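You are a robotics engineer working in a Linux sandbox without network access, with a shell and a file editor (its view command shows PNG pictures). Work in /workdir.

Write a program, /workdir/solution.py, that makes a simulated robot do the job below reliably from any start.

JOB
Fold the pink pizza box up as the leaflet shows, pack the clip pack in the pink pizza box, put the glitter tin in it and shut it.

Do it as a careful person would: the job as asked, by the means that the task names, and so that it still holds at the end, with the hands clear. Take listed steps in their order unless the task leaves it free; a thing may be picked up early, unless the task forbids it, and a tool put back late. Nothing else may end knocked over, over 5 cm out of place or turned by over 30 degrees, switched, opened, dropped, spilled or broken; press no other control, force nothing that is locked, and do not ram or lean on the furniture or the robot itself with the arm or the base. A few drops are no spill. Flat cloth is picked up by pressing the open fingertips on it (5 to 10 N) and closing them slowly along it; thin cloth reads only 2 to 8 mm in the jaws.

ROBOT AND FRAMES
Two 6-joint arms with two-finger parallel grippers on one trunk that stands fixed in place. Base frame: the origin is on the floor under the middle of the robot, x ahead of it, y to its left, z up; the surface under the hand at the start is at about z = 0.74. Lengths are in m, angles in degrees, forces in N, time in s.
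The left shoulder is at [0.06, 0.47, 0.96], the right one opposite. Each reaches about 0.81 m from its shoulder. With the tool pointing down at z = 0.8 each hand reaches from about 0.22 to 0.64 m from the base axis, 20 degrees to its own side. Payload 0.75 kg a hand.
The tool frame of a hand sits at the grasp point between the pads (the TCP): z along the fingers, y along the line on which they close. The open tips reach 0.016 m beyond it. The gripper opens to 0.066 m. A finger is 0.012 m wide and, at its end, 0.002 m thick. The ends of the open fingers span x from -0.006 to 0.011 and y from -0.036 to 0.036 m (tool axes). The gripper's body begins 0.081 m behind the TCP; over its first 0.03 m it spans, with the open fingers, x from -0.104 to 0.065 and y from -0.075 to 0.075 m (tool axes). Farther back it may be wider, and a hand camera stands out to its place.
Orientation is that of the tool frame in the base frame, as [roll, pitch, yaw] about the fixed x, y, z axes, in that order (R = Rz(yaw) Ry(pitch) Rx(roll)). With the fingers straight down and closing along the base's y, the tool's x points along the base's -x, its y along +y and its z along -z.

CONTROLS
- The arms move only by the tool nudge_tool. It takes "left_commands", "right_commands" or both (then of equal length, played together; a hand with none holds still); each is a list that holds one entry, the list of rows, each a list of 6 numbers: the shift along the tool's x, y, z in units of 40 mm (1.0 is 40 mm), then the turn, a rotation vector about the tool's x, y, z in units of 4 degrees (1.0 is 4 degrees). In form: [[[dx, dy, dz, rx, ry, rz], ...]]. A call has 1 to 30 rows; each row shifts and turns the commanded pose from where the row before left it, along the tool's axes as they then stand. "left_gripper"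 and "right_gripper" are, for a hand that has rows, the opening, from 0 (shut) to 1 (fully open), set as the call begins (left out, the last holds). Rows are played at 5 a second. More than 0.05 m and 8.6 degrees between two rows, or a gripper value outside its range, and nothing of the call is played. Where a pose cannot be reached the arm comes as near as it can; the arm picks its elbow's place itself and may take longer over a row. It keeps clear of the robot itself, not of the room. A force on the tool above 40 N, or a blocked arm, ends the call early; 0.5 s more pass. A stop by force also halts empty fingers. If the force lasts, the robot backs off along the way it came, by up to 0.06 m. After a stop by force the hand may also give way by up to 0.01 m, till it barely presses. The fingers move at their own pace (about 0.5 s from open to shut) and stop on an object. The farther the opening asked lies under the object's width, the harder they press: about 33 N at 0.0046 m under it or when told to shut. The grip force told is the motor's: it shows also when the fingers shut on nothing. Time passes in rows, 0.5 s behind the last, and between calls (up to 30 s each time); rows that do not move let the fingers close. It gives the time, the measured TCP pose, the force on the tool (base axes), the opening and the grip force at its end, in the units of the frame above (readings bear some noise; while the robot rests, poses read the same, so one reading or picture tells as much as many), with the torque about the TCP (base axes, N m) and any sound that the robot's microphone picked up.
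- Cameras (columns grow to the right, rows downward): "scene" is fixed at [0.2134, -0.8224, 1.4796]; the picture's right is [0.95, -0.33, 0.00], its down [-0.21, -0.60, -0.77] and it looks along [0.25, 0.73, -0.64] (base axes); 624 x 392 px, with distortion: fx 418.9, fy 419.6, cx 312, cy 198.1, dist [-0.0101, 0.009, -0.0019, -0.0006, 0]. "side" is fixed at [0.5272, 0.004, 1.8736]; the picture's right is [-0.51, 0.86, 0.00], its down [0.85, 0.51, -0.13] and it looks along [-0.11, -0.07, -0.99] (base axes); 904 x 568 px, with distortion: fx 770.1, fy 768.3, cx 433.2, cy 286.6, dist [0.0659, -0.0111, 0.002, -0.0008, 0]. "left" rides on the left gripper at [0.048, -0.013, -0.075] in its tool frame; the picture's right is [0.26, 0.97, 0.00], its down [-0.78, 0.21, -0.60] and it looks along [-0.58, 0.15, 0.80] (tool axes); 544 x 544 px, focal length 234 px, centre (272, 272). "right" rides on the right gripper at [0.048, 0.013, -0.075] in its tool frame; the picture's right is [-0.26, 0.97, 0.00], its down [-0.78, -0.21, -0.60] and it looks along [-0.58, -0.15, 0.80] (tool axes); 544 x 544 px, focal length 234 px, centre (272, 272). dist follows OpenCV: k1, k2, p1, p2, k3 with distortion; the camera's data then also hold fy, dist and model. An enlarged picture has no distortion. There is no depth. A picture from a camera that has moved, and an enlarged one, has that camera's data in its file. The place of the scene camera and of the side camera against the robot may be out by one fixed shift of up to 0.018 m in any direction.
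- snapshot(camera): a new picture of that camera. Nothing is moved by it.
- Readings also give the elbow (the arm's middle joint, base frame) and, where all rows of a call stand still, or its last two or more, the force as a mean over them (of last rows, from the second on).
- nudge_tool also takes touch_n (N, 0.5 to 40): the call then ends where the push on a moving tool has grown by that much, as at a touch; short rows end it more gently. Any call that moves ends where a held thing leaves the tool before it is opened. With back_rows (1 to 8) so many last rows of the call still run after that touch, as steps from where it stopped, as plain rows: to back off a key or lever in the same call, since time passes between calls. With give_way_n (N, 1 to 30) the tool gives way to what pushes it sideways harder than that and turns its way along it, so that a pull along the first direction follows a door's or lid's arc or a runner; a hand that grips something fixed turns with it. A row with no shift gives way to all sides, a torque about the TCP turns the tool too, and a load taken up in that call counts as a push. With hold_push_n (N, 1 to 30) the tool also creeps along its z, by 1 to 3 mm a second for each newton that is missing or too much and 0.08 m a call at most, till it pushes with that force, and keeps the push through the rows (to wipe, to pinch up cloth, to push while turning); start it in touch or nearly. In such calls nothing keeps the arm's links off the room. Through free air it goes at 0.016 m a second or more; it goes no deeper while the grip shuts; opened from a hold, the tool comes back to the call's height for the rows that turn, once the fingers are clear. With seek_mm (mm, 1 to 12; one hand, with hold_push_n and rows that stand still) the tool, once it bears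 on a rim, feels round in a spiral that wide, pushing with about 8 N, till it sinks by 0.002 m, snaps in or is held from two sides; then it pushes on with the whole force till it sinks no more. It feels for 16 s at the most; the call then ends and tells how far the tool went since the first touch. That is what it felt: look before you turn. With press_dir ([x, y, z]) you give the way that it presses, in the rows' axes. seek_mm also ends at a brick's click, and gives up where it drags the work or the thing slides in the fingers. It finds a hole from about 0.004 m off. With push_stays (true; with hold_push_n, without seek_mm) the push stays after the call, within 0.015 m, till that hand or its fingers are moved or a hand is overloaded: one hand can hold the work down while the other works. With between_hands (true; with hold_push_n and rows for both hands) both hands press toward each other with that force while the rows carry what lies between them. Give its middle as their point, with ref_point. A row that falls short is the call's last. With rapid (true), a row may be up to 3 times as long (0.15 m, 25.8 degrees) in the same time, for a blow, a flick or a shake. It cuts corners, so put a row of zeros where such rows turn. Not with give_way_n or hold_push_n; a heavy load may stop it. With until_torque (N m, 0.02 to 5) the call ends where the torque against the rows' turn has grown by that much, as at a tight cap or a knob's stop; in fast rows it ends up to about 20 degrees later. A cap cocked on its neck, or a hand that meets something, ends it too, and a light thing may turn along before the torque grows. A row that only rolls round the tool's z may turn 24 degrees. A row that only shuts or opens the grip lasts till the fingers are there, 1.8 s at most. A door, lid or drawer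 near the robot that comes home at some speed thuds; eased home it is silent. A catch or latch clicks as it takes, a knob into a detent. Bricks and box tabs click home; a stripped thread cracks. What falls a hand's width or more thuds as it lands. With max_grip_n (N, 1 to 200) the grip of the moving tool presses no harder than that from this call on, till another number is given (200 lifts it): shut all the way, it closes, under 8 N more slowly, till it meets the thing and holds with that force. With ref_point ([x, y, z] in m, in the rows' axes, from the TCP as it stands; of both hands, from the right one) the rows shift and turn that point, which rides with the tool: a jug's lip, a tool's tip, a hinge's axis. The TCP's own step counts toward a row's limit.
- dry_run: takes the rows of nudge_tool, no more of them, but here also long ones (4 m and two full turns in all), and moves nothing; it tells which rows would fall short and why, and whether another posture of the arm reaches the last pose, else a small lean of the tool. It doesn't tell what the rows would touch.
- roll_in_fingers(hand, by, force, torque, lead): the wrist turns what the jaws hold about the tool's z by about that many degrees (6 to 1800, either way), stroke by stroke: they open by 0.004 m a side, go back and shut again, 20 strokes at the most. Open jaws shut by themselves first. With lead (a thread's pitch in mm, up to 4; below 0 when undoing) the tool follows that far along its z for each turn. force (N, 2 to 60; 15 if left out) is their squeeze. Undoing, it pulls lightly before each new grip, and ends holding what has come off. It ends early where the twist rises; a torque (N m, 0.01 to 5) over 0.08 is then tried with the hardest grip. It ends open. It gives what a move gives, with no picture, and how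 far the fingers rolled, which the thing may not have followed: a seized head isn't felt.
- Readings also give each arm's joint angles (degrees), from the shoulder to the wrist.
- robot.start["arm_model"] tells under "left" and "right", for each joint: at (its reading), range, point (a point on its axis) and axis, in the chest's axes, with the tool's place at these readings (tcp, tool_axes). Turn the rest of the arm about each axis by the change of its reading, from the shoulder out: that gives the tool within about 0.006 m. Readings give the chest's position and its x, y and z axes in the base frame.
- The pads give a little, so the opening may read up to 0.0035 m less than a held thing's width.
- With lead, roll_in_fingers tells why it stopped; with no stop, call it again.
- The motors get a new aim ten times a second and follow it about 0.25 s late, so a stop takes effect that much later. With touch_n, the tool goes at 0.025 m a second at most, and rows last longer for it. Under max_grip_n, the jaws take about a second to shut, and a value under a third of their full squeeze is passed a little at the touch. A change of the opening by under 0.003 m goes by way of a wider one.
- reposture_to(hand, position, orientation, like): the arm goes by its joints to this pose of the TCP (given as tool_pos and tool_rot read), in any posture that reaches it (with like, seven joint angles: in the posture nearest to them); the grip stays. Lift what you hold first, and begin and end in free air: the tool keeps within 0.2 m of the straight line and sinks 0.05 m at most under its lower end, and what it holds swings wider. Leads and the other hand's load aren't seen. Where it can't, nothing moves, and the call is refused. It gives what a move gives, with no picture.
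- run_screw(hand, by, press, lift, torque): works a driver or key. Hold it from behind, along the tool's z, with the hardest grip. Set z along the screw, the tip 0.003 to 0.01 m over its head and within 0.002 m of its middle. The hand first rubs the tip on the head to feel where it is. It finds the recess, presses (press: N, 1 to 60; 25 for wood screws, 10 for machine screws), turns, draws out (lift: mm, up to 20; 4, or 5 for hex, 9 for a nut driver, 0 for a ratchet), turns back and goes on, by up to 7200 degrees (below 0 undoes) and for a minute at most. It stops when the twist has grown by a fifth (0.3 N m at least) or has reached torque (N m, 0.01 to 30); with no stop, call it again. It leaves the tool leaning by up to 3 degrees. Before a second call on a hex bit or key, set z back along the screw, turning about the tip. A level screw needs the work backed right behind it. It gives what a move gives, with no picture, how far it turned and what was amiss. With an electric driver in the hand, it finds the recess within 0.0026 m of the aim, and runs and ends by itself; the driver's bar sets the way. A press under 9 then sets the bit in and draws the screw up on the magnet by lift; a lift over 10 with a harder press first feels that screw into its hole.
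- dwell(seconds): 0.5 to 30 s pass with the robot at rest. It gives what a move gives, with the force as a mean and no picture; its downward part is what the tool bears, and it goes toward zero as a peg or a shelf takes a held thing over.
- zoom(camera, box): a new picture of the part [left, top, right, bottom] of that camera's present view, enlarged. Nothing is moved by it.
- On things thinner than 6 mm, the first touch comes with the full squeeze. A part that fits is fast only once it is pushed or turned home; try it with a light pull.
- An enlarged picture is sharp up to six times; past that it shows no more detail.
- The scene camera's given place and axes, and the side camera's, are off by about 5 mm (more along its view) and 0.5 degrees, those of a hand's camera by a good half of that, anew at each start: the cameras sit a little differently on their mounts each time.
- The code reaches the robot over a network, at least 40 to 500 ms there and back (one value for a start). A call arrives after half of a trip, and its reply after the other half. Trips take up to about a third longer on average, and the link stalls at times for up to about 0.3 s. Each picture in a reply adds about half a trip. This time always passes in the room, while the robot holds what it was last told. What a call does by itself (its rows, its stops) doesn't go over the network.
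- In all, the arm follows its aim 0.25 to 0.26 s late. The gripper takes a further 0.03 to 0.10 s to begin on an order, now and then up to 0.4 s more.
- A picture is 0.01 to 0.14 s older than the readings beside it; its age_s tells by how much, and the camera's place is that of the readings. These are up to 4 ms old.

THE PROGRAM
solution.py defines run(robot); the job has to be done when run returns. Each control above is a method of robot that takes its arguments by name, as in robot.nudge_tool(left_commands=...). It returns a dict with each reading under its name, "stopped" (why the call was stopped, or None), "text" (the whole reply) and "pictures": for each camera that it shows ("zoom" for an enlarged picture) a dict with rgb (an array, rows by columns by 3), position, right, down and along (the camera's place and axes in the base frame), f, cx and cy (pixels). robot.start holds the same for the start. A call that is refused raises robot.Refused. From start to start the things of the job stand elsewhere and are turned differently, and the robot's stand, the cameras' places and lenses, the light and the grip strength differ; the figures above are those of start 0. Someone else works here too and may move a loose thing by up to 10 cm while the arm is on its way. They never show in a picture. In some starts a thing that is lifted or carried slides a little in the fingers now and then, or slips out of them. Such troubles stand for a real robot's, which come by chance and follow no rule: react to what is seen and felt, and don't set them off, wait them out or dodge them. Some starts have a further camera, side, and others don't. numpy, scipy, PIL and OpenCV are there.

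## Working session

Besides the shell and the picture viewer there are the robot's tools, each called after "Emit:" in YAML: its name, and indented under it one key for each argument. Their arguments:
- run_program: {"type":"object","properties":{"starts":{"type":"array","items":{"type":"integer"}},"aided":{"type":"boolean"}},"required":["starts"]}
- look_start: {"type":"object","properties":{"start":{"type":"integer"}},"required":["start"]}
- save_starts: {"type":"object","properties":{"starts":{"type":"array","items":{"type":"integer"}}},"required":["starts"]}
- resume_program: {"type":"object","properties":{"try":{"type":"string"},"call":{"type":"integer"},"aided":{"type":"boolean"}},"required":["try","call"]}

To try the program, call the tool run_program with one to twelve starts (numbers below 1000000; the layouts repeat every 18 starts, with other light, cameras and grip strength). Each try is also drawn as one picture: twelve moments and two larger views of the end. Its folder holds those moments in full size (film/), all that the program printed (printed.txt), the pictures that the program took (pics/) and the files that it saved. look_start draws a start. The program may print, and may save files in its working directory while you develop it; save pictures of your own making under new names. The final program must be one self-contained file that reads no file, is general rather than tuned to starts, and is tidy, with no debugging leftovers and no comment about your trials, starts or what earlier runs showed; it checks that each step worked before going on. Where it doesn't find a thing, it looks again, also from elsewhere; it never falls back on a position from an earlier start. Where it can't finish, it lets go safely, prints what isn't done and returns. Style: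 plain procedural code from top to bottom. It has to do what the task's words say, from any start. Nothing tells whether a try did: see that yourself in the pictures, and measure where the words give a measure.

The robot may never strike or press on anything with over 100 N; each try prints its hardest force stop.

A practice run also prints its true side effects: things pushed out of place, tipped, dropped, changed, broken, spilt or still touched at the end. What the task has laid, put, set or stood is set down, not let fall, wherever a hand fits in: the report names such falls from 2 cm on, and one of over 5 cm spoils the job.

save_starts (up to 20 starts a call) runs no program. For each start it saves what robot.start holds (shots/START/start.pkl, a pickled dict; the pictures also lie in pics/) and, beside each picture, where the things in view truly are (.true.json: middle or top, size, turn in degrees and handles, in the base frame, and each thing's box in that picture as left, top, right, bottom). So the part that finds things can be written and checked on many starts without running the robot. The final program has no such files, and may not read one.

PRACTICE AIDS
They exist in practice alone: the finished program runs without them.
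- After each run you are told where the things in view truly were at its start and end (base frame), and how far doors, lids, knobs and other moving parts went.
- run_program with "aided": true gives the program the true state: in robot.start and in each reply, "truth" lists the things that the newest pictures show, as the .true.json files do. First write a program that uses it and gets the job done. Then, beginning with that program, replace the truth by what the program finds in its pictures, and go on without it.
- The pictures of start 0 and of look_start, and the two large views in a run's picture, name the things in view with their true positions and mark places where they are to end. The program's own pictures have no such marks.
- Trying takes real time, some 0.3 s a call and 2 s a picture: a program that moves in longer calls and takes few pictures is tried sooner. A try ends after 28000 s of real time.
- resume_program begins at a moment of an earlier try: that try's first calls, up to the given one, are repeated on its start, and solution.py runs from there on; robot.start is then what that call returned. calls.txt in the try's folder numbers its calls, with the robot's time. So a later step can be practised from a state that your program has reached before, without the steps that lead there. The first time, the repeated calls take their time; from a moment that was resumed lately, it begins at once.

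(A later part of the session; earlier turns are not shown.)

```bash
cd /workdir && cat dev/arm.py dev/box.py
```

```text
import numpy as np
import cv2
from scipy.spatial.transform import Rotation

HANDS = ('left', 'right')
SIDE = {'left': 1, 'right': -1}
JOINTS = [0, 1, 3, 4, 5, 6]
DEADBAND = np.radians([0.10, 0.07, 0.38, 0.14, 0.17, 0.15])
STIFFNESS = np.array([80.0, 240.0, 260.0, 65.0, 110.0, 30.0])
TIP = np.array([0.0025, 0.0, 0.016])
EX, EY, EZ = np.eye(3)
ARM = {}
WORLD = {}


class GiveUp(Exception):
    pass


def turn(vector):
    return cv2.Rodrigues(np.asarray(vector, float))[0]


def turn_of(matrix):
    return Rotation.from_matrix(matrix).as_rotvec()


def about(axis, degrees):
    return turn(np.asarray(axis, float) * np.radians(degrees))


def unit(vector):
    vector = np.asarray(vector, float)
    return vector / np.linalg.norm(vector)


def cross(a, b):
    return np.stack([a[..., 1] * b[..., 2] - a[..., 2] * b[..., 1],
                     a[..., 2] * b[..., 0] - a[..., 0] * b[..., 2],
                     a[..., 0] * b[..., 1] - a[..., 1] * b[..., 0]], -1)


def chain(hand, q):
    """Pose of the fingertips, and axis and point of each joint, at joint angles q."""
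    arm = ARM[hand]
    R, t, axes, points = np.eye(3), np.zeros(3), [], []
    for axis, point, angle in zip(arm['axes'], arm['points'], q - arm['at']):
        axes.append(R @ axis)
        points.append(R @ point + t)
        step = turn(axis * angle)
        t = t + R @ (point - step @ point)
        R = R @ step
    return R @ arm['tip'] + t, R @ arm['tool'], np.array(axes), np.array(points)


def solve_joints(hand, pose, seed):
    """Joint angles for a fingertip pose, and by how much they miss it."""
    q = seed.copy()
    for _ in range(40):
        p, R, axes, points = chain(hand, q)
        miss = np.r_[pose[0] - p, 0.3 * turn_of(pose[1] @ R.T)]
        if np.abs(miss).max() < 2e-6:
            break
        J = np.vstack([cross(axes, p - points).T, 0.3 * axes.T])
        step = np.linalg.solve(J.T @ J + 1e-6 * np.eye(6), J.T @ miss)
        q = np.clip(q + step * min(1, 0.3 / (np.abs(step).max() + 1e-12)), *ARM[hand]['limits'])
    return q, np.abs(miss).max()


def take_readings(reply):
    WORLD['reply'] = reply
    for hand in HANDS:
        R = Rotation.from_euler('xyz', reply[hand + '_tool_rot'], degrees=True).as_matrix()
        read = np.radians(np.array(reply[hand + '_joint angles'])[JOINTS])
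        fine, _ = solve_joints(hand, (np.array(reply[hand + '_tool_pos']) + R @ TIP, R), read)
        ARM[hand]['q'] = fine if np.abs(fine - read).max() < 0.004 else read
        ARM[hand]['width'] = reply[hand + '_gripper_width']
        ARM[hand]['force'] = np.array(reply.get(hand + '_mean force', reply[hand + '_force']))


def set_up(robot):
    WORLD['robot'] = robot
    chest = np.array(robot.start['chest position'])
    for hand in HANDS:
        model = robot.start['arm_model'][hand]
        axes = np.array(model['axis'])[JOINTS]
        tool = Rotation.from_matrix(np.array(model['tool_axes']).T).as_matrix()
        limits = np.radians(np.array(model['range'])[JOINTS].T + [[4], [-4]])
        limits[0, 2] = np.radians(24)
        ARM[hand] = {'at': np.radians(np.array(model['at'])[JOINTS]), 'tool': tool, 'limits': limits,
                     'axes': axes / np.linalg.norm(axes, axis=1)[:, None],
                     'points': np.array(model['point'])[JOINTS] + chest,
                     'tip': np.array(model['tcp']) + chest + tool @ TIP,
                     'offset': np.zeros(6), 'mount': np.zeros(6), 'foot': np.zeros(6), 'lean': np.zeros(6),
                     'bias': np.zeros(6), 'push': np.zeros(3), 'grip': 0.066}
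    take_readings(robot.start)
    for hand in HANDS:
        ARM[hand]['aim'] = ARM[hand]['q'].copy()
        ARM[hand]['sent'] = ARM[hand]['q'].copy()


def true_pose(hand, q=None):
    """Calibrated fingertip pose at joint readings q (the present ones if left out)."""
    arm = ARM[hand]
    p, R = chain(hand, (arm['q'] if q is None else q) + arm['offset'])[:2]
    F, foot = turn(arm['foot'][3:]), arm['points'][1]
    return F @ (p - foot) + foot + arm['foot'][:3], F @ R


def joints_for(hand, pose, seed):
    """Joint readings at which the fingertips truly have this pose, and the miss."""
    arm = ARM[hand]
    F, foot = turn(arm['foot'][3:]), arm['points'][1]
    q, miss = solve_joints(hand, (F.T @ (pose[0] - arm['foot'][:3] - foot) + foot, F.T @ pose[1]), seed + arm['offset'])
    return q - arm['offset'], miss


def aimed(hand):
    return true_pose(hand, ARM[hand]['aim'])


def jump(hand, q):
    """Go to q by the joints; this also fixes the robot's commanded pose to a known one."""
    p, R = chain(hand, q)[:2]
    like = np.insert(np.degrees(q), 2, 0.0)
    reply = WORLD['robot'].reposture_to(hand=hand, position=list(map(float, p - R @ TIP)), like=list(map(float, like)),
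                                        orientation=list(map(float, Rotation.from_matrix(R).as_euler('xyz', degrees=True))))
    take_readings(reply)
    ARM[hand].update(aim=q.copy(), sent=q.copy(), lean=np.zeros(6), bias=np.zeros(6), push=np.zeros(3))


def order_for(hand, q, push):
    """The joint command that brings the arm to q, against its sag and friction, and makes the tips push."""
    arm = ARM[hand]
    p, _, axes, points = chain(hand, q)
    masses = ((0.8, (points[1] + points[2]) / 2, 2), (0.7, (points[2] + points[4]) / 2, 3),
              (0.9, 0.65 * points[4] + 0.35 * p, 3))
    weight = np.zeros(6)
    for mass, centre, joints in masses:
        weight[1:joints] += cross(axes, centre - points)[1:joints, 2] * mass * -9.8
    load = cross(axes, p - points) @ push
    band = DEADBAND + np.radians([0, 0.095 * abs(weight[1] + 0.5 * load[1]), 0, 0, 0, 0])
    arm['lean'] = np.clip(arm['lean'] + 6 * (q - arm['aim']) / band, -1, 1)
    arm['aim'] = q
    band[1:3] /= 1 + (push[2] / 16) ** 4
    return q + arm['lean'] * band - np.radians(0.13) * weight + load / STIFFNESS + arm['bias']


def row_between(hand, q, q2):
    (p, R), (p2, R2) = chain(hand, q)[:2], chain(hand, q2)[:2]
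    shift = R.T @ (p2 - R2 @ TIP - p + R @ TIP)
    return list(map(float, np.r_[shift / 0.04, np.degrees(turn_of(R.T @ R2)) / 4]))


def play(paths, grip=None, rest=0, push=None, **options):
    """Play joint paths, one row for each entry; push gives the force that the tips exert at the end."""
    count = max(len(path) for path in paths.values()) + rest
    sent = {}
    for hand, path in paths.items():
        arm, sent[hand] = ARM[hand], []
        forces = np.array((push or {}).get(hand, arm['push']), float)
        if forces.ndim == 1:
            forces = np.linspace(arm['push'], forces, len(path) + 1)[1:]
        for k in range(count):
            sent[hand].append(order_for(hand, path[min(k, len(path) - 1)], forces[min(k, len(forces) - 1)]))
        arm['push'] = forces[-1]
    rows = {hand: [] for hand in paths}
    for k in range(count):
        steps = {hand: row_between(hand, ARM[hand]['sent'], sent[hand][k]) for hand in paths}
        parts = int(1 + max(max(np.linalg.norm(row[:3]) / 1.15, np.linalg.norm(row[3:]) / 2.14) for row in steps.values()))
        for hand in paths:
            marks = np.linspace(ARM[hand]['sent'], sent[hand][k], parts + 1)
            rows[hand] += [row_between(hand, a, b) for a, b in zip(marks, marks[1:])]
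            ARM[hand]['sent'] = sent[hand][k]
    for first in range(0, max(map(len, rows.values())), 30):
        call = dict(options)
        for hand in paths:
            call[hand + '_commands'] = [rows[hand][first:first + 30]]
            if grip and hand in grip and abs(np.clip(grip[hand], 0, 0.066) - ARM[hand]['grip']) > 0.0032:
                ARM[hand]['grip'] = float(np.clip(grip[hand], 0, 0.066))
                call[hand + '_gripper'] = ARM[hand]['grip'] / 0.066
        reply = WORLD['robot'].nudge_tool(**call)
        take_readings(reply)
        odd = [line for line in reply['text'].split('\n') if 'out of reach' in line]
        if reply['stopped'] or odd:
            print('CUT', reply['stopped'], odd)
            for hand in paths:
                ARM[hand].update(aim=ARM[hand]['q'].copy(), lean=np.zeros(6), push=np.zeros(3))
                ARM[hand]['sent'] = order_for(hand, ARM[hand]['aim'], np.zeros(3))
            return False
    return True


def line(hand, poses, step=0.02, twist=6.0, start=None):
    """Joint path along straight lines through fingertip poses."""
    q = ARM[hand]['aim'] if start is None else start
    p, R = true_pose(hand, q)
    path = []
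    for p2, R2 in poses:
        spin = turn_of(R2 @ R.T)
        count = int(max(1, np.ceil(np.linalg.norm(p2 - p) / step - 1e-3), np.ceil(np.degrees(np.linalg.norm(spin)) / twist - 1e-3)))
        for k in range(1, count + 1):
            q, miss = joints_for(hand, (p + (p2 - p) * k / count, turn(spin * k / count) @ R), q)
            if miss > 0.001:
                raise GiveUp('the %s hand cannot reach %s' % (hand, np.round(p2, 3)))
            path.append(q)
        p, R = p2, R2
    return path


def sweep(hand, goal, start=None):
    """Joint path straight in the joints to the joint angles goal."""
    start = ARM[hand]['aim'] if start is None else start
    marks = [chain(hand, start + (goal - start) * k / 8)[:2] for k in range(9)]
    count = max(max(np.linalg.norm(b[0] - a[0]) / 0.025, np.degrees(np.linalg.norm(turn_of(b[1] @ a[1].T))) / 6.0)
                for a, b in zip(marks, marks[1:]))
    count = int(max(1, np.ceil(8 * count)))
    return [start + (goal - start) * k / count for k in range(1, count + 1)]


def posture(hand, pose):
    """Joint angles for a pose with the elbow up and the wrist not flipped."""
    arm = ARM[hand]
    way = pose[0] - arm['points'][1]
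    best = None
    for roll in (0, -100, 100):
        seed = np.radians([-SIDE[hand] * np.degrees(np.arctan2(way[1], way[0])), 25, 85, 0, 55, roll])
        q, miss = joints_for(hand, pose, seed)
        if miss < 0.001 and abs(q[3]) < np.radians(110):
            return q
    return best


def ease(hand, poses):
    """How well the arm gets through these poses: 1 when far from a stretched elbow or straight wrist, under 0 not at all."""
    q, worst = posture(hand, poses[0]), 1.0
    if q is None:
        return -9.0
    for pose in poses:
        q, miss = joints_for(hand, pose, q)
        if miss > 0.001:
            return -5.0
        angles = np.degrees(q)
        worst = min(worst, (abs(angles[4]) - 4) / 14, (angles[2] - 24) / 12, (168 - max(abs(angles[3]), abs(angles[5]))) / 15)
    return worst


def tool_axes(pointing, camera_side):
    """Tool orientation from the way the fingers point and the side on which the camera sits."""
    z = unit(pointing)
    x = unit(camera_side - z * (z @ camera_side))
    return np.column_stack([x, np.cross(z, x), z])


def radial(hand, point):
    return unit((np.asarray(point) - ARM[hand]['points'][1]) * [1, 1, 0])


def leaning(hand, point, tilt, roll=0.0, skew=0.0):
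    """Orientation with the fingers down, tilted away from the shoulder and rolled about themselves."""
    out = about(EZ, skew) @ radial(hand, point)
    R = tool_axes(out * np.sin(np.radians(tilt)) - EZ * np.cos(np.radians(tilt)), -out)
    return R @ about(EZ, roll)


def move(hand, poses, step=0.02, twist=6.0, grip=None, rest=0, push=None, **options):
    return play({hand: line(hand, poses, step, twist)}, None if grip is None else {hand: grip}, rest,
                None if push is None else {hand: push}, **options)


def trim(hand):
    """After a move in free air, take what the joints missed into the next commands."""
    arm = ARM[hand]
    arm['bias'] = arm['bias'] + 0.6 * np.clip(arm['aim'] - arm['q'], -0.02, 0.02) * (np.abs(arm['lean']) > 0.9)


TABLE = 0.74
BOX = {'pose': np.zeros(3), 'angles': {}}


def mirrored(points, side):
    return [(side * u, v) for u, v in points]


def both_halves(points):
    return points + mirrored(points, -1)[::-1]


# The blank in mm: u runs away from the robot, v toward the front wall. Parent, hinge point, hinge axis, outline.
PANELS = {
    'base': (None, None, None, both_halves([(101.5, -106.5), (101.5, 106.5)])),
    'front': ('base', (0, 106.5), (1, 0), both_halves([(101.5, 106.5), (103, 114), (103, 155.7)])),
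    'top': ('front', (0, 155.7), (1, 0), both_halves([(99, 155.7), (99, 162.4)])),
    'inner': ('top', (0, 162.4), (1, 0),
              both_halves([(99, 162.4), (96, 209.5), (73, 209.5), (71, 212.5), (41, 212.5), (39, 209.5)])),
    'back': ('base', (0, -106.5), (-1, 0), both_halves([(102, -155.8), (102, -106.5)])),
    'lid': ('back', (0, -155.8), (-1, 0), both_halves([(98, -359), (98, -155.8)])),
    'flap': ('lid', (0, -359), (-1, 0), both_halves([(81, -400.5), (93, -359)]))}
for NAME, SIGN in (('far', 1), ('near', -1)):
    PANELS[NAME] = ('base', (SIGN * 101.5, 0), (0, -SIGN),
                    mirrored([(101.5, -103.2), (150.7, -103.2), (150.7, 103.2), (101.5, 103.2)], SIGN))
    PANELS[NAME + ' front ear'] = (NAME, (0, 103.2), (1, 0),
                                   mirrored([(104.5, 103.2), (149, 103.2), (149, 143.5), (139, 163), (104.5, 163)], SIGN))
    PANELS[NAME + ' back ear'] = (NAME, (0, -103.2), (-1, 0),
                                  mirrored([(104.5, -103.2), (104.5, -159.5), (139, -159.5), (149, -139), (149, -103.2)], SIGN))
    PANELS[NAME + ' wing'] = ('lid', (SIGN * 97, 0), (0, -SIGN),
                              mirrored([(98, -162), (98, -352), (138.5, -337), (138.5, -207), (131, -191), (122, -178),
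                                        (113, -168.5), (106, -163.5)], SIGN))
SIGNS = {'far': 1, 'near': -1}


def way(u, v, z):
    return turn([0, 0, BOX['pose'][2]]) @ np.array([u, v, z], float)


def at(u, v, z):
    return way(u, v, z) / 1000 + [BOX['pose'][0], BOX['pose'][1], TABLE]


def frames(pose, angles):
    """For each panel, the matrix and offset that take a point of the flat blank (mm) to the base frame."""
    found = {'base': (turn([0, 0, pose[2]]) / 1000, np.array([pose[0], pose[1], TABLE]))}
    for name, (parent, point, axis, _) in PANELS.items():
        if parent:
            (M, t), hinge, R = found[parent], np.r_[point, 1.5], about(np.r_[axis, 0], angles.get(name, 0))
            found[name] = (M @ R, t + M @ (hinge - R @ hinge))
    return found


def on(panel, point, changes=None):
    """Where a point of the flat blank is, with the hinges as last seen but for these changes."""
    M, t = frames(BOX['pose'], {**BOX['angles'], **(changes or {})})[panel]
    return M @ np.array(point, float) + t


def project(picture, points):
    d = np.asarray(points) - np.array(picture['position'])
    z = np.maximum(d @ np.array(picture['along']), 1e-4)
    x, y = d @ np.array(picture['right']) / z, d @ np.array(picture['down']) / z
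    if picture.get('dist') is not None:
        k1, k2, p1, p2, k3 = picture['dist']
        r = np.minimum(x * x + y * y, 2)
        g = 1 + k1 * r + k2 * r * r + k3 * r ** 3
        x, y = x * g + 2 * p1 * x * y + p2 * (r + 2 * x * x), y * g + p1 * (r + 2 * y * y) + 2 * p2 * x * y
    return np.stack([picture['f'] * x + picture['cx'], picture.get('fy', picture['f']) * y + picture['cy']], -1)
```

```bash
cd /workdir && cat dev/moves.py dev/dbg.py dev/cal0.py dev/e8.py dev/e9.py e.sh
```

```text
TOP_ROLL = 40.0


def lifted(pose, height):
    return np.array([pose[0][0], pose[0][1], max(pose[0][2], TABLE + height)]), pose[1]


def rise(hand, height, grip=None):
    """Take the load off the tips and lift them straight up to this height over the table."""
    if aimed(hand)[0][2] < TABLE + height - 0.005 or grip is not None:
        move(hand, [lifted(aimed(hand), height)], step=0.025, grip=grip, push=np.zeros((1, 3)))


def fly(hand, pose, height=0.11):
    """Bring the hand through free air to this height over a pose."""
    rise(hand, height)
    q = posture(hand, lifted(pose, height))
    if q is None:
        raise GiveUp('the %s hand cannot reach %s' % (hand, np.round(pose[0], 3)))
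    jump(hand, q)


def park(hand):
    point = np.array([0.33, SIDE[hand] * 0.3 - 0.1, TABLE + 0.18])
    fly(hand, (point, leaning(hand, point, 15)))


def tip_down(R):
    """How far the lowest corner of the fingertips lies under their middle."""
    return 0.001 * abs(R[2, 2]) + 0.005 * abs(R[2, 0]) + 0.002 * abs(R[2, 1])


def hold(hand, point, R, force=18, width=0.05):
    """Press the fingertips on flat card."""
    pose = (point + EZ * tip_down(R), R)
    fly(hand, pose)
    move(hand, [(pose[0] + EZ * 0.015, R), (pose[0] + EZ * 0.005, R), pose], step=0.03, grip=width)
    move(hand, [pose], push=[0, 0, -force])


def drag(goal, spots):
    """Slide the blank to a pose, with the fingertips of both hands pressed on these spots."""
    start, paths, pushes = BOX['pose'].copy(), {}, {}
    tools = {hand: leaning(hand, at(*spots[hand], 0), 30 if hand == 'left' else 10) for hand in HANDS}
    for hand in HANDS:
        hold(hand, at(*spots[hand], 3), tools[hand], 6, 0)
    count = int(2 + (np.linalg.norm(goal[:2] - start[:2]) + 0.25 * abs(goal[2] - start[2])) / 0.012)
    for hand in HANDS:
        poses = []
        for pose in np.linspace(start, goal, count + 1)[1:]:
            BOX['pose'] = pose
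            poses.append((at(*spots[hand], 3) + EZ * tip_down(tools[hand]), tools[hand]))
        paths[hand] = line(hand, poses, step=1)
        pull = poses[-1][0] - aimed(hand)[0]
        pushes[hand] = np.tile(3.5 * pull / (np.linalg.norm(pull) + 0.003) - 6 * EZ, (count, 1))
    play(paths, push=pushes)
    play({hand: line(hand, [lifted(aimed(hand), 0.11)], step=0.025) for hand in HANDS},
         push={hand: np.zeros((1, 3)) for hand in HANDS})


def jaws(inner, out, R, roll, width):
    """Pose with the inner fingertip at a point and the tool rolled about it, so that the outer fingertip lifts."""
    spin = about(cross(out, EZ), roll)
    return inner + spin @ out * width / 2, spin @ R


def set_after(angle):
    """The angle at which a crease stays after it was bent this far."""
    return max(0.0, 0.58 * (angle - 14))


def stroke_plan(length, rest, inset, goal):
    """Flap angle, roll and opening, degree by degree, while the outer finger carries a flap's edge round its hinge."""
    steps, depth = [], length * np.sin(np.radians(rest))
    for angle in np.arange(rest, goal + 1):
        x, z = inset + length * np.cos(np.radians(angle)), length * np.sin(np.radians(angle))
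        roll = np.degrees(np.arctan2(z, x) - np.arcsin(min(1, depth / np.hypot(x, z))))
        roll = min(TOP_ROLL, max(roll, TOP_ROLL * (angle - rest) / max(100 - rest, 35), steps[-1][1] if steps else 0))
        width = x * np.cos(np.radians(roll)) + z * np.sin(np.radians(roll))
        if width < 0.002:
            break
        if angle - roll > 90:
            width = inset * np.sin(np.radians(angle)) / np.sin(np.radians(angle - roll))
        steps.append((angle, roll, width))
        if roll == TOP_ROLL and angle < 84:
            break
    return np.array(steps)


def stroke(hand, hinge, out, R, length, rest, goal):
    """One stroke, with the inner fingertip standing on the card while the outer one carries the flap's edge."""
    inset = 0.007 if rest < 5 else min(0.058 - length * np.cos(np.radians(rest)), length + 0.002)
    inner = hinge - out * inset + EZ * (0.003 + tip_down(R))
    steps = stroke_plan(length, rest, inset, min(goal, 38) if rest < 2 else goal)
    wide = min(0.066, steps[0, 2] + 0.009)
    level, dip = -np.degrees(np.array([0.0016, 0.0043]) / steps[0, 2])
    move(hand, [jaws(inner + EZ * 0.012, out, R, level, wide)], step=0.02, twist=7.5, grip=wide, max_grip_n=200)
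    poses = [jaws(inner + EZ * height, out, R, level, wide) for height in (0.005, 0.001, 0, 0)]
    if not (move(hand, poses, push=np.outer([0, 0, -10, -25], EZ))
            and move(hand, [jaws(inner, out, R, level, steps[0, 2])], grip=steps[0, 2] - 0.016, max_grip_n=12, rest=1)):
        return rest
    say('grip%.0f' % (steps[0, 2] * 1000), hand)
    shift, done = ARM[hand]['width'] - steps[0, 2] - 0.002, 0
    upright = int(np.argmax(steps[:, 1] > steps[-1, 1] - 0.1))
    ends = [upright] + [int(k) for k in np.linspace(upright, len(steps) - 1, 1 + int(np.ceil((len(steps) - upright - 4) / 28)))[1:]]
    for end in ends:
        if shift < -0.011:
            break
        rows = np.linspace(done, end, 3 if done else 7).astype(int)[1:]
        poses = [jaws(inner, out, R, steps[k, 1], steps[k, 2] + shift) for k in rows]
        if rest < 5:
            poses = [jaws(inner, out, R, dip, steps[0, 2] + shift)] * 2 + poses
        done = end
        if not move(hand, poses, twist=8.4, grip=min(ARM[hand]['grip'], steps[end, 2] + shift - 0.006), max_grip_n=12 if rest < 5 else 15):
            break
        say('a%.0f r%.0f w%.0f' % (*steps[end, :2], steps[end, 2] * 1000), hand)
        if ARM[hand]['width'] > steps[end, 2] + shift + 0.005:
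            break
    roll = steps[done, 1]
    move(hand, [jaws(inner, out, R, roll, ARM[hand]['width'])], push=[0, 0, -7], max_grip_n=6)
    say('ease', hand)
    move(hand, [jaws(inner, out, R, roll - 8, 0.066), jaws(inner, out, R, roll - 16, 0.066)], step=0.04, twist=8.4, grip=0.066)
    say('open', hand)
    move(hand, [jaws(inner + EZ * 0.008, out, R, roll - 24, 0.066), jaws(inner + EZ * 0.05, out, R, 0, 0.066)],
         step=0.03, twist=8.4, push=np.zeros((1, 3)), max_grip_n=200)
    return steps[done, 0]


def crease(hand, name, spot, goal):
    """Bend a flat-lying flap up, stroke by stroke, until it stays at the goal angle."""
    point, axis, outline = PANELS[name][1:]
    outward = np.array([-axis[1], axis[0]])
    length = max((np.array(outline) - point) @ outward) / 1000
    place = np.array(point) + spot * np.abs(axis)
    out, along = way(*outward, 0), way(*axis, 0)
    tools = [(tilt, side) for tilt in (0, 0.15, -0.15, 0.3, -0.3, 0.45, -0.45) for side in (1, -1)]
    scores = [ease(hand, [jaws(at(*place, 3) - out * 0.01, out, tool_axes(along * tilt - EZ, along * side), roll, 0.055)
                          for roll in range(-2, 44, 5)]) - abs(tilt) for tilt, side in tools]
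    tilt, side = tools[int(np.argmax(scores))]
    print(name, tilt, side, np.round(max(scores), 2))
    fly(hand, (at(*place, 0), tool_axes(along * tilt - EZ, along * side)), 0.06)
    expected = 0
    for _ in range(8):
        look(hand, expect={name: expected}); say('SEEN', hand)
        if BOX['angles'][name] > goal:
            return
        out, along = way(*outward, 0), way(*axis, 0)
        R = tool_axes(along * tilt - EZ, along * side)
        expected = max(expected, set_after(stroke(hand, at(*place, 0), out, R, length, max(0, BOX['angles'][name]), min(176, goal / 0.58 + 26))))


def follow(hand, poses, forces, **options):
    """One row for each pose, with the tips pushing as given."""
    return play({hand: line(hand, poses, step=1, twist=90)}, push={hand: np.array(forces)}, **options)


def spring_moment(angle):
    """Moment (N m) with which a long crease resists on its way to this angle."""
    return 0.22 * np.radians(min(angle, 8 + 0.42 * angle))


def overfold(hand, hinge, out, length, R, start):
    """With the pad of the outer finger, carry a creased flap from its angle to its stop, and let it spring back."""
    grasp = min(0.018, length * np.sin(np.radians(start)) - 0.004)
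    centre = hinge + EZ * (0.0015 + tip_down(R)) - out * 0.033
    poses, forces = [], []
    for angle in np.r_[np.arange(start, 135, 9), 135, 135]:
        cos, sin = np.cos(np.radians(angle)), np.sin(np.radians(angle))
        along, normal = out * cos + EZ * sin, EZ * cos - out * sin
        if angle < 90:
            tip, lever = along * length - EZ * grasp, length
        else:
            tip, lever = along * (length - grasp) - normal * 0.0015, length - grasp
        poses.append((centre + tip, R))
        forces.append(normal * spring_moment(angle) / lever - along * 3 * max(cos, 0))
    forces[-1] = forces[-2] = normal * 15
    move(hand, [(poses[0][0] + out * 0.008 + EZ * 0.02, R), (poses[0][0] + out * 0.008, R)], step=0.03, grip=0.066, max_grip_n=200)
    say('behind', hand)
    follow(hand, poses, forces, rest=WORLD.get('dwell', 3))
    say('over', hand)
    move(hand, [(centre + EZ * (length - 0.012), R), (centre + out * 0.018 + EZ * (length - 0.005), R),
                (centre + out * 0.018 + EZ * 0.11, R)], step=0.025, push=np.zeros((1, 3)))


def fold_ear(hand, side, end, R):
    """Sweep an ear round its hinge with the shut fingertips, as far as it goes."""
    ear, s, e = side + (' front ear' if end > 0 else ' back ear'), SIGNS[side], end
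    poses, forces = [], []
    for angle in np.r_[-15, np.arange(0, 151, 15), 160]:
        tip = on(ear, (s * 134, e * 138, -6), {ear: angle})
        poses.append((tip, R))
        forces.append(unit(on(ear, (s * 134, e * 138, 0), {ear: angle}) - tip) * max(angle, 0) / 80)
    fly(hand, poses[0], 0.1)
    move(hand, poses[:1], step=0.025, grip=0)
    follow(hand, poses[1:], forces[1:], rest=2)
    say('ear', hand)
    move(hand, [poses[-4], lifted(poses[-6], 0.1)], step=0.025, push=np.zeros((1, 3)))
import pickle, time, base64
np.set_printoptions(precision=1,suppress=True,linewidth=200)
TH=.003
SHORT={'right side':'near','left side':'far','right front ear':'near front ear','left front ear':'far front ear','right back ear':'near back ear','left back ear':'far back ear','front wall':'front','wall top':'top','inner wall':'inner','back wall':'back','lid':'lid','right lid wing':'near wing','left lid wing':'far wing','lid flap':'flap'}
CEN={'base':(0,0),'back':(0,-131.2),'front':(0,131.2),'top':(0,159),'inner':(0,186.4),'lid':(0,-257.4),'far':(126,0),'near':(-126,0),'flap':(0,-379.6),'far back ear':(126,-130.7),'near back ear':(-126,-130.7),'far front ear':(126,132.4),'near front ear':(-126,132.4)}
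def ab(k): return k if ' ' not in k else ''.join(w[0] for w in k.split())
def true_angles(truth=None):
    truth=truth or WORLD['reply'].get('truth',[])
    return {SHORT[t['name'][15:]]:t['now'] for t in truth if 'now' in t and t['name'][15:] in SHORT}
def true_box(truth=None):
    truth=truth or WORLD['reply'].get('truth',[])
    b=[t for t in truth if t['name']=='pink pizza box']
    return (b[0]['centre'],b[0]['yaw'],b[0]['tilt']) if b else None
def true_state(truth,known):
    a={**known,**true_angles(truth)}; b=true_box(truth); ta=true_angles(truth)
    if not b: return None,a
    F=frames([0,0,0],a); A=[(0,0)]; B=[b[0][:2]]
    for t in truth:
        k=SHORT.get(t['name'][15:]); ok=k in CEN; p=k
        while ok and p!='base': ok=p in ta; p=PANELS[p][0]
        if ok: A.append((F[k][0]@np.r_[CEN[k],1.5]+F[k][1])[:2]); B.append(t['centre'][:2])
    y0=np.radians(b[1]+360)%(2*np.pi)-np.pi
    if len(A)<4: return np.r_[b[0][:2],y0],a
    A=np.array(A);B=np.array(B); x=A-A.mean(0); bb=B-B.mean(0)
    y=np.arctan2((x[:,0]*bb[:,1]-x[:,1]*bb[:,0]).sum(),(x*bb).sum()); y=y0+np.clip((y-y0+np.pi)%(2*np.pi)-np.pi,-.01,.01)
    return np.r_[B.mean(0)-turn([0,0,y])[:2,:2]@A.mean(0),y],a
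def local(p):
    b=BOX['pose']; return turn([0,0,-b[2]])@(p-[b[0],b[1],TABLE])*1000
def say(tag,*hands):
    r=WORLD['reply']; s='%-7s t%.0f '%(tag,r['time']); I=lambda v:','.join('%.0f'%x for x in v)
    for h in hands: s+='%s %s e%s F%s w%.1f '%(h[0],I(local(true_pose(h)[0])),I(local(true_pose(h)[0])-local(aimed(h)[0])),I(turn([0,0,-BOX['pose'][2]])@ARM[h]['force']),1000*ARM[h]['width'])
    ta=true_angles(); old=WORLD.setdefault('said',{})
    s+=' '.join(('%s=%.1f' if v<10 else '%s=%.0f')%(ab(k),v) for k,v in sorted(ta.items()) if abs(v-old.get(k,0))>1)
    old.update({k:v for k,v in ta.items() if abs(v-old.get(k,0))>1})
    if true_box(): b=true_box(); s+=' B%d,%d,%.0f'%(*(np.array(b[0][:2])*1000),b[1]%360-180)+(' z%d tilt%d'%(b[0][2]*1000-741,b[2]) if b[2] or b[0][2]>.743 else '')
    s+=' '+' '.join(l for l in r['text'].split('\n') if not l.startswith(('left','right','time','chest','stop')))[:150]
    print(s)
_SERVO=open('servo.pkl','wb')
_LOGF=open('log.txt','w')
def print(*a,_p=print): _p(*a,file=_LOGF,flush=True)
class Counted:
    def __init__(s,r,n): s.r=r; s.n=n; s.start=r.start; s.Refused=r.Refused; s.is_fake=type(r).__name__=='R'
    def __getattr__(s,k):
        def f(**kw):
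            s.n+=1; r=getattr(s.r,k)(**kw)
            if k=='nudge_tool' and not s.is_fake:
                for h in HANDS:
                    if h+'_commands' in kw: pickle.dump(dict(h=h,n=s.n,sent=ARM[h]['sent'],aim=ARM[h]['aim'],lean=ARM[h]['lean'],push=ARM[h]['push'],bias=ARM[h]['bias'],q0=ARM[h]['q'],r={a[len(h)+1:]:b for a,b in r.items() if a.startswith(h)},cut=bool(r['stopped']) or 'out of reach' in r['text']),_SERVO); _SERVO.flush()
            if k=='snapshot' and not s.is_fake: pickle.dump((kw,r['pictures'],r.get('truth'),ARM,BOX),open('snap%03d.pkl'%s.n,'wb'))
            return r
        return f
def checkpoint(name):
    pickle.dump((name,WORLD['robot'].n,ARM,BOX,{k:v for k,v in WORLD.items() if k not in('robot','reply')}),open('cp_%s.pkl'%name,'wb')); print('CP',name,WORLD['robot'].n)
def stages(robot,fs):
    names=[f.__name__ for f in fs]
    if RESUME:
        name,n,a,b,w=pickle.loads(base64.b64decode(RESUME)); ARM.update({h:{'grip':a[h]['width'],**a[h]} for h in a}); BOX.update(b); WORLD.update(w); fs=fs[names.index(name)+1:]
        WORLD['robot']=Counted(robot,n); WORLD['reply']=robot.start
    else: WORLD['robot']=Counted(robot,0)
    for f in fs: f(); checkpoint(f.__name__)
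def shot(*cams):
    for c in cams: WORLD['robot'].snapshot(camera=c)
def look(*hands,expect=None,pose=None):
    R=WORLD['robot']
    if R.is_fake:
        BOX['angles'].update(expect or {})
        if pose is not None: BOX['pose']=np.array(pose,float)
        return
    for c in hands:
        t=R.snapshot(camera=c).get('truth',[]); p,a=true_state(t,BOX['angles']); BOX['angles']=a
        if p is not None: BOX['pose']=p
def outline():
    S=4; m=np.zeros((700*S,400*S),np.uint8); P=[];N=[]
    for k,v in PANELS.items(): cv2.fillPoly(m,[np.round((np.array(v[3])+[200,450])*S).astype(np.int32)],1)
    for k,v in PANELS.items():
        p=np.array(v[3],float); sg=np.sign(cv2.contourArea(p.astype(np.float32),True))
        for a,b in zip(p,np.roll(p,-1,0)):
            L=np.linalg.norm(b-a)
            if L<8: continue
            n=sg*np.array([b[1]-a[1],a[0]-b[0]])/L
            for t in np.linspace(3/L,1-3/L,int(L/5)+1):
                q=a+(b-a)*t; o=[((q+n*d+[200,450])*S).astype(int) for d in (1,4,8)]
                if not any(m[c[1],c[0]] for c in o): P.append(q);N.append(n)
    return np.c_[np.array(P)/1000,np.full(len(P),TH)],np.c_[N,np.zeros(len(P))]
OP,ON=outline()
def moved(p,x):
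    R=turn(x[3:]); q=dict(p); q['position']=np.array(p['position'])+x[:3]
    for k in ('right','down','along'): q[k]=R@np.array(p[k])
    return q
def fit_cam(p,box):
    Rb=turn([0,0,box[2]]); W=OP@Rb.T+[box[0],box[1],TABLE]; N=ON@Rb.T
    im=p['rgb'].astype(np.float32); pk=cv2.GaussianBlur(im[...,0]-im[...,1],(0,0),0.7); lum=im.max(2); x=np.zeros(6)
    for rng in (45,30,20,12,8,5,3,3):
        c=moved(p,x); a=project(c,W); t=project(c,W+np.cross(N,[0,0,1])*1e-3)-a; n=np.c_[t[:,1],-t[:,0]]; n/=np.linalg.norm(n,axis=1)[:,None]+1e-9
        n*=np.sign((n*(project(c,W+N*1e-3)-a)).sum(1))[:,None]
        s=np.arange(-rng-3,rng+3.1,.5); m=(a[:,None]+n[:,None]*s[None,:,None]-0.5).astype(np.float32)
        v=cv2.remap(pk,m[...,0],m[...,1],cv2.INTER_LINEAR,borderMode=cv2.BORDER_REPLICATE); l=cv2.remap(lum,m[...,0],m[...,1],cv2.INTER_LINEAR)
        g=(v[:,4:-8]-v[:,8:-4])*(l[:,12:]>55)*(v[:,:-12]>20)*(v[:,12:]<10); k=g.argmax(1).clip(1,g.shape[1]-2); I=np.arange(len(k))
        den=g[I,k-1]-2*g[I,k]+g[I,k+1]; d=s[6:-6][k]+.25*np.clip((g[I,k-1]-g[I,k+1])/np.minimum(den,-1e-3),-2,2)
        ok=(g[I,k]>10)&(a>4).all(1)&(a<540).all(1)
        J=np.stack([((project(moved(p,x+e*1e-4),W)-a)*n).sum(1)/1e-4 for e in np.eye(6)],1)[ok]; d=d[ok]; dx=np.zeros(6)
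        Pi=np.diag(1/np.array([.02]*3+[.1]*3)**2)*max(1,rng/2)**2
        for it in range(8):
            w=1/(1+((d-J@dx)/(rng/6))**2); H=(J.T*w)@J+Pi; dx=np.linalg.solve(H,(J.T*w)@d-Pi@x)
        x=x+dx
    return x,ok.sum(),np.median(np.abs(d-J@dx)),np.linalg.inv(H)*.3**2
def camera_of(hand,pic,q):
    p,R=chain(hand,q)[:2]; P,T=true_pose(hand,q); m=ARM[hand]['mount']; M=T@turn(m[3:])@R.T
    c=dict(pic); c['position']=P+T@(R.T@(np.array(pic['position'])-p)+m[:3])
    for k in ('right','down','along'): c[k]=M@np.array(pic[k])
    return c
def calibrate0():
    box=BOX['pose']; c=np.array([box[0],box[1],TABLE]); shots={h:[] for h in HANDS}
    for k,(dx,dy,z,tilt,roll) in enumerate([(0,.2,.2,0,0),(.05,.16,.17,15,70),(-.02,.22,.14,20,-60),(.06,.16,.2,-8,20),(0,.16,.12,25,140),(0.02,.2,.16,0,-130)]):
        g={}
        for h in HANDS:
            p=np.array([.36+dx,(SIDE[h]*dy-.04 if h=='right' else dy-.05),TABLE+z]); g[h]=(p,leaning(h,p,tilt,roll))
        for h in HANDS: jump(h,posture(h,g[h]))
        for h in HANDS:
            pic=WORLD['robot'].snapshot(camera=h)['pictures'][h]; x,n,res,C=fit_cam(pic,box)
            0 and print(h,k,n,'%.2f'%res,np.degrees(ARM[h]['aim']-ARM[h]['q'])*10)
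            if n>60 and res<.25: shots[h].append((pic,ARM[h]['q'].copy(),moved(pic,x),C+np.diag([.0004]*3+[.001]*3)**2))
    pr=np.r_[[.03]*6,[.003]*3,[.005]*3,[.002]*3,[.003]*3]
    for h in HANDS:
        def res(x):
            ARM[h].update(offset=x[:6],mount=x[6:12],foot=x[12:]); out=[x/pr]
            for pic,q,m,C in shots[h]:
                c=camera_of(h,pic,q); A=np.array([c[k] for k in('right','down','along')]); B=np.array([m[k] for k in('right','down','along')])
                out.append(np.linalg.solve(np.linalg.cholesky(C),np.r_[c['position']-m['position'],turn_of(A.T@B)]))
            return np.hstack(out)
        x=np.zeros(18)
        for it in range(4):
            r=res(x); J=np.stack([(res(x+e*1e-5)-r)/1e-5 for e in np.eye(18)],1); x=x-np.linalg.lstsq(J,r,rcond=None)[0]
        r=res(x); print(h,'off',np.degrees(x[:6]),'mount',x[6:9]*1000,np.degrees(x[9:12]),'foot',x[12:15]*1000,np.degrees(x[15:]),'chi %.2f'%r[18:].std())
def begin():
    robot=WORLD['robot']; set_up(robot); BOX['pose'],BOX['angles']=true_state(robot.start['truth'],{})
    for h in HANDS:
        p=np.array([.33,SIDE[h]*.2,.98]); jump(h,posture(h,(p,leaning(h,p,0))))
    if not robot.is_fake: calibrate0()
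def place(): pass
def far_side(): crease('right','far',-60,69)
def near_side(): crease('right','near',-60,69)
def near_wing(): crease('right','near wing',-270,87)
def run(robot): stages(robot,[begin,place,far_side,near_side,near_wing])
def place():
    goal = np.array([.42, -0.18, 0.0])
    drag(goal, {'left': (-30, 120), 'right': (0, -200)})
    look('left', 'right', pose=goal); say('drag'); park('left')
def first(name,spot,depth,G,P,top=34,inset=.005,per=8.4,tilt=0,hand='right',dip=3.8):
    point, axis, outline = PANELS[name][1:]
    outward = np.array([-axis[1], axis[0]]); length = max((np.array(outline) - point) @ outward) / 1000
    place = np.array(point) + spot * np.abs(axis); out, along = way(*outward, 0), way(*axis, 0)
    sc=[ease(hand, [jaws(at(*place, 3), out, tool_axes(along*tilt - EZ, along * side), roll, 0.055) for roll in range(-2, top, 5)]) for side in (1,-1)]
    R=tool_axes(along*tilt-EZ,along*(1,-1)[int(np.argmax(sc))])
    fly(hand, (at(*place, 0), R), 0.06); look(hand)
    out, along = way(*outward, 0), way(*axis, 0); R=tool_axes(along*tilt-EZ,along*(1,-1)[int(np.argmax(sc))])
    inner = at(*place,0) - out * inset + EZ * (0.003 + tip_down(R)); w=length+inset; wide=min(.066,w+.008); level=-np.degrees(depth/1000/wide)
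    move(hand, [jaws(inner + EZ * 0.012, out, R, level, wide)], step=0.02, twist=7.5, grip=wide, max_grip_n=200)
    move(hand, [jaws(inner + EZ * height, out, R, level, wide) for height in (0.005, 0.001, 0, 0)], push=np.outer([0, 0, -10, -P], EZ))
    level=-np.degrees(depth/1000/w)
    move(hand, [jaws(inner, out, R, level, w)], grip=w - 0.016, max_grip_n=G, rest=1)
    rr=np.degrees(np.arcsin(true_pose(hand)[1][2,1]*np.sign(R[:,1]@out)))
    say('%s i%d per%d d%.1f G%d P%d lv%.1f/%.1f e%.1f grip%.0f'%(name,inset*1000,per,depth,G,P,level,rr,max(sc),w*1000),hand)
    w=ARM[hand]['width']; n=int(np.ceil((top+5)/per))
    d=-np.degrees(dip/1000/w); move(hand,[jaws(inner,out,R,r,w-.002) for r in np.r_[d,np.linspace(d,top,n+1)]],twist=9)
    say('   roll',hand)
    width = ARM[hand]['width'] + 0.005
    move(hand, [jaws(inner, out, R, top, width), jaws(inner + EZ * 0.004, out, R, top, width)], step=0.03, twist=8, grip=width, max_grip_n=200, push=np.zeros((1, 3)))
    move(hand, [jaws(inner + EZ * 0.012, out, R, top, 0.066), jaws(inner + EZ * 0.06, out, R, 0, 0.066)], step=0.03, twist=8, grip=0.066)
    look(hand); print('   set %.1f'%BOX['angles'].get(name,0))
def t1():
    for name,spot,top,tilt in (('near wing',-270,34,0),('near',-60,34,0),('flap',0,34,0),('far wing',-270,34,.15),('far',-60,34,0)):
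        first(name,spot,1.7,12,25,top=top,inset=.007,per=6.6,tilt=tilt)
def run(robot): stages(robot,[begin,place,t1])
#!/bin/bash
cd /workdir; ./mk.sh dev/arm.py dev/box.py dev/dbg.py dev/cal0.py dev/moves.py dev/$1.py
```

Emit:
resume_program:
  try: "023_start17"
  call: 37
  aided: true

```text
start 17: the program ran to its end; ended at 220 s after 139 calls; force stops 10, the hardest at 50 N; side effects: none; picture: runs/026_start17/film.png
truly, at the start (base frame, m): pink pizza box middle [0.391, -0.077, 0.741], turned 179.0 degrees; clip pack middle [0.44, 0.299, 0.754], turned -63.0 degrees; pink pizza box inside top [0.391, -0.079, 0.743], turned 179.0 degrees; glitter tin middle [0.325, 0.251, 0.754], turned -77.0 degrees; pink pizza box right side middle [0.265, -0.076, 0.741], turned to 0.0 degrees (shut 90.0, open 0.0); pink pizza box front wall middle [0.392, 0.054, 0.741], turned to -0.0 degrees (shut 90.0, open 0.0); pink pizza box right front ear middle [0.266, 0.056, 0.741], turned to -0.0 degrees (shut 90.0, open 0.0); pink pizza box back wall middle [0.39, -0.208, 0.741], turned to -0.0 degrees (shut 90.0, open 0.0); pink pizza box wall top middle [0.392, 0.082, 0.741], turned to -0.0 degrees (shut 90.0, open 0.0); pink pizza box right back ear middle [0.264, -0.207, 0.741], turned to 0.0 degrees (shut 90.0, open 0.0); pink pizza box left side middle [0.517, -0.078, 0.741], turned to 0.0 degrees (shut 90.0, open 0.0); pink pizza box inner wall middle [0.392, 0.109, 0.741], turned to 0.0 degrees (shut 90.0, open 0.0); goods tray middle [0.39, 0.278, 0.745], turned -67.0 degrees; pink pizza box left front ear middle [0.518, 0.054, 0.741], turned to -0.0 degrees (shut 90.0, open 0.0); pink pizza box left back ear middle [0.516, -0.209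, 0.741], turned to 0.0 degrees (shut 90.0, open 0.0); pink pizza box lid middle [0.389, -0.334, 0.741], turned to 0.0 degrees (shut 90.0, open 0.0)
truly, at the end (base frame, m): pink pizza box middle [0.426, -0.172, 0.742], turned -179.0 degrees; clip pack middle [0.44, 0.299, 0.754], turned -63.0 degrees; pink pizza box inside top [0.426, -0.174, 0.743], turned -179.0 degrees; glitter tin middle [0.325, 0.251, 0.754], turned -77.0 degrees; pink pizza box right lid wing middle [0.313, -0.435, 0.742], turned to 0.3 degrees (shut 90.0, open 0.0); pink pizza box lid middle [0.429, -0.43, 0.741], turned to 0.0 degrees (shut 90.0, open 0.0); pink pizza box right back ear middle [0.319, -0.305, 0.765], turned to -0.4 degrees (shut 90.0, open 0.0); pink pizza box lid flap middle [0.431, -0.551, 0.742], turned to 0.2 degrees (shut 90.0, open 0.0); pink pizza box back wall middle [0.428, -0.304, 0.742], turned to -0.1 degrees (shut 90.0, open 0.0); goods tray middle [0.39, 0.278, 0.745], turned -67.0 degrees; pink pizza box left lid wing middle [0.546, -0.431, 0.742], turned to 0.2 degrees (shut 90.0, open 0.0); pink pizza box right side middle [0.318, -0.174, 0.765], turned to 74.6 degrees (shut 90.0, open 0.0); pink pizza box left back ear middle [0.536, -0.302, 0.765], turned to -0.6 degrees (shut 90.0, open 0.0); pink pizza box inner wall middle [0.423, 0.014, 0.742], turned to 0.0 degrees (shut 90.0, open 0.0); pink pizza box right front ear middle [0.315, -0.042, 0.765], turned to -0.4 degrees (shut 90.0, open 0.0); pink pizza box wall top middle [0.423, -0.013, 0.742], turned to 0.1 degrees (shut 90.0, open 0.0)
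truly, parts that move: pink pizza box right side turns from 90 (shut) to 0 (open) degrees: 0 at the start, 0 to 138.8 on the way, 74.6 at the end; pink pizza box front wall turns from 90 (shut) to 0 (open) degrees: -0 at the start, -0 to 0.6 on the way, 0.3 at the end; pink pizza box right front ear turns from 90 (shut) to 0 (open) degrees: -0 at the start, -4.7 to 0.3 on the way, -0.4 at the end; pink pizza box back wall turns from 90 (shut) to 0 (open) degrees: -0 at the start, -0.1 to 0.3 on the way, -0.1 at the end; pink pizza box wall top turns from 90 (shut) to 0 (open) degrees: -0 at the start, -0 to 0.4 on the way, 0.1 at the end; pink pizza box right back ear turns from 90 (shut) to 0 (open) degrees: 0 at the start, -4.9 to 0.4 on the way, -0.4 at the end; pink pizza box left side turns from 90 (shut) to 0 (open) degrees: 0 at the start, 0 to 137.4 on the way, 73.4 at the end; pink pizza box inner wall turns from 90 (shut) to 0 (open) degrees: 0 at the start, 0 to 0.1 on the way, 0 at the end
```

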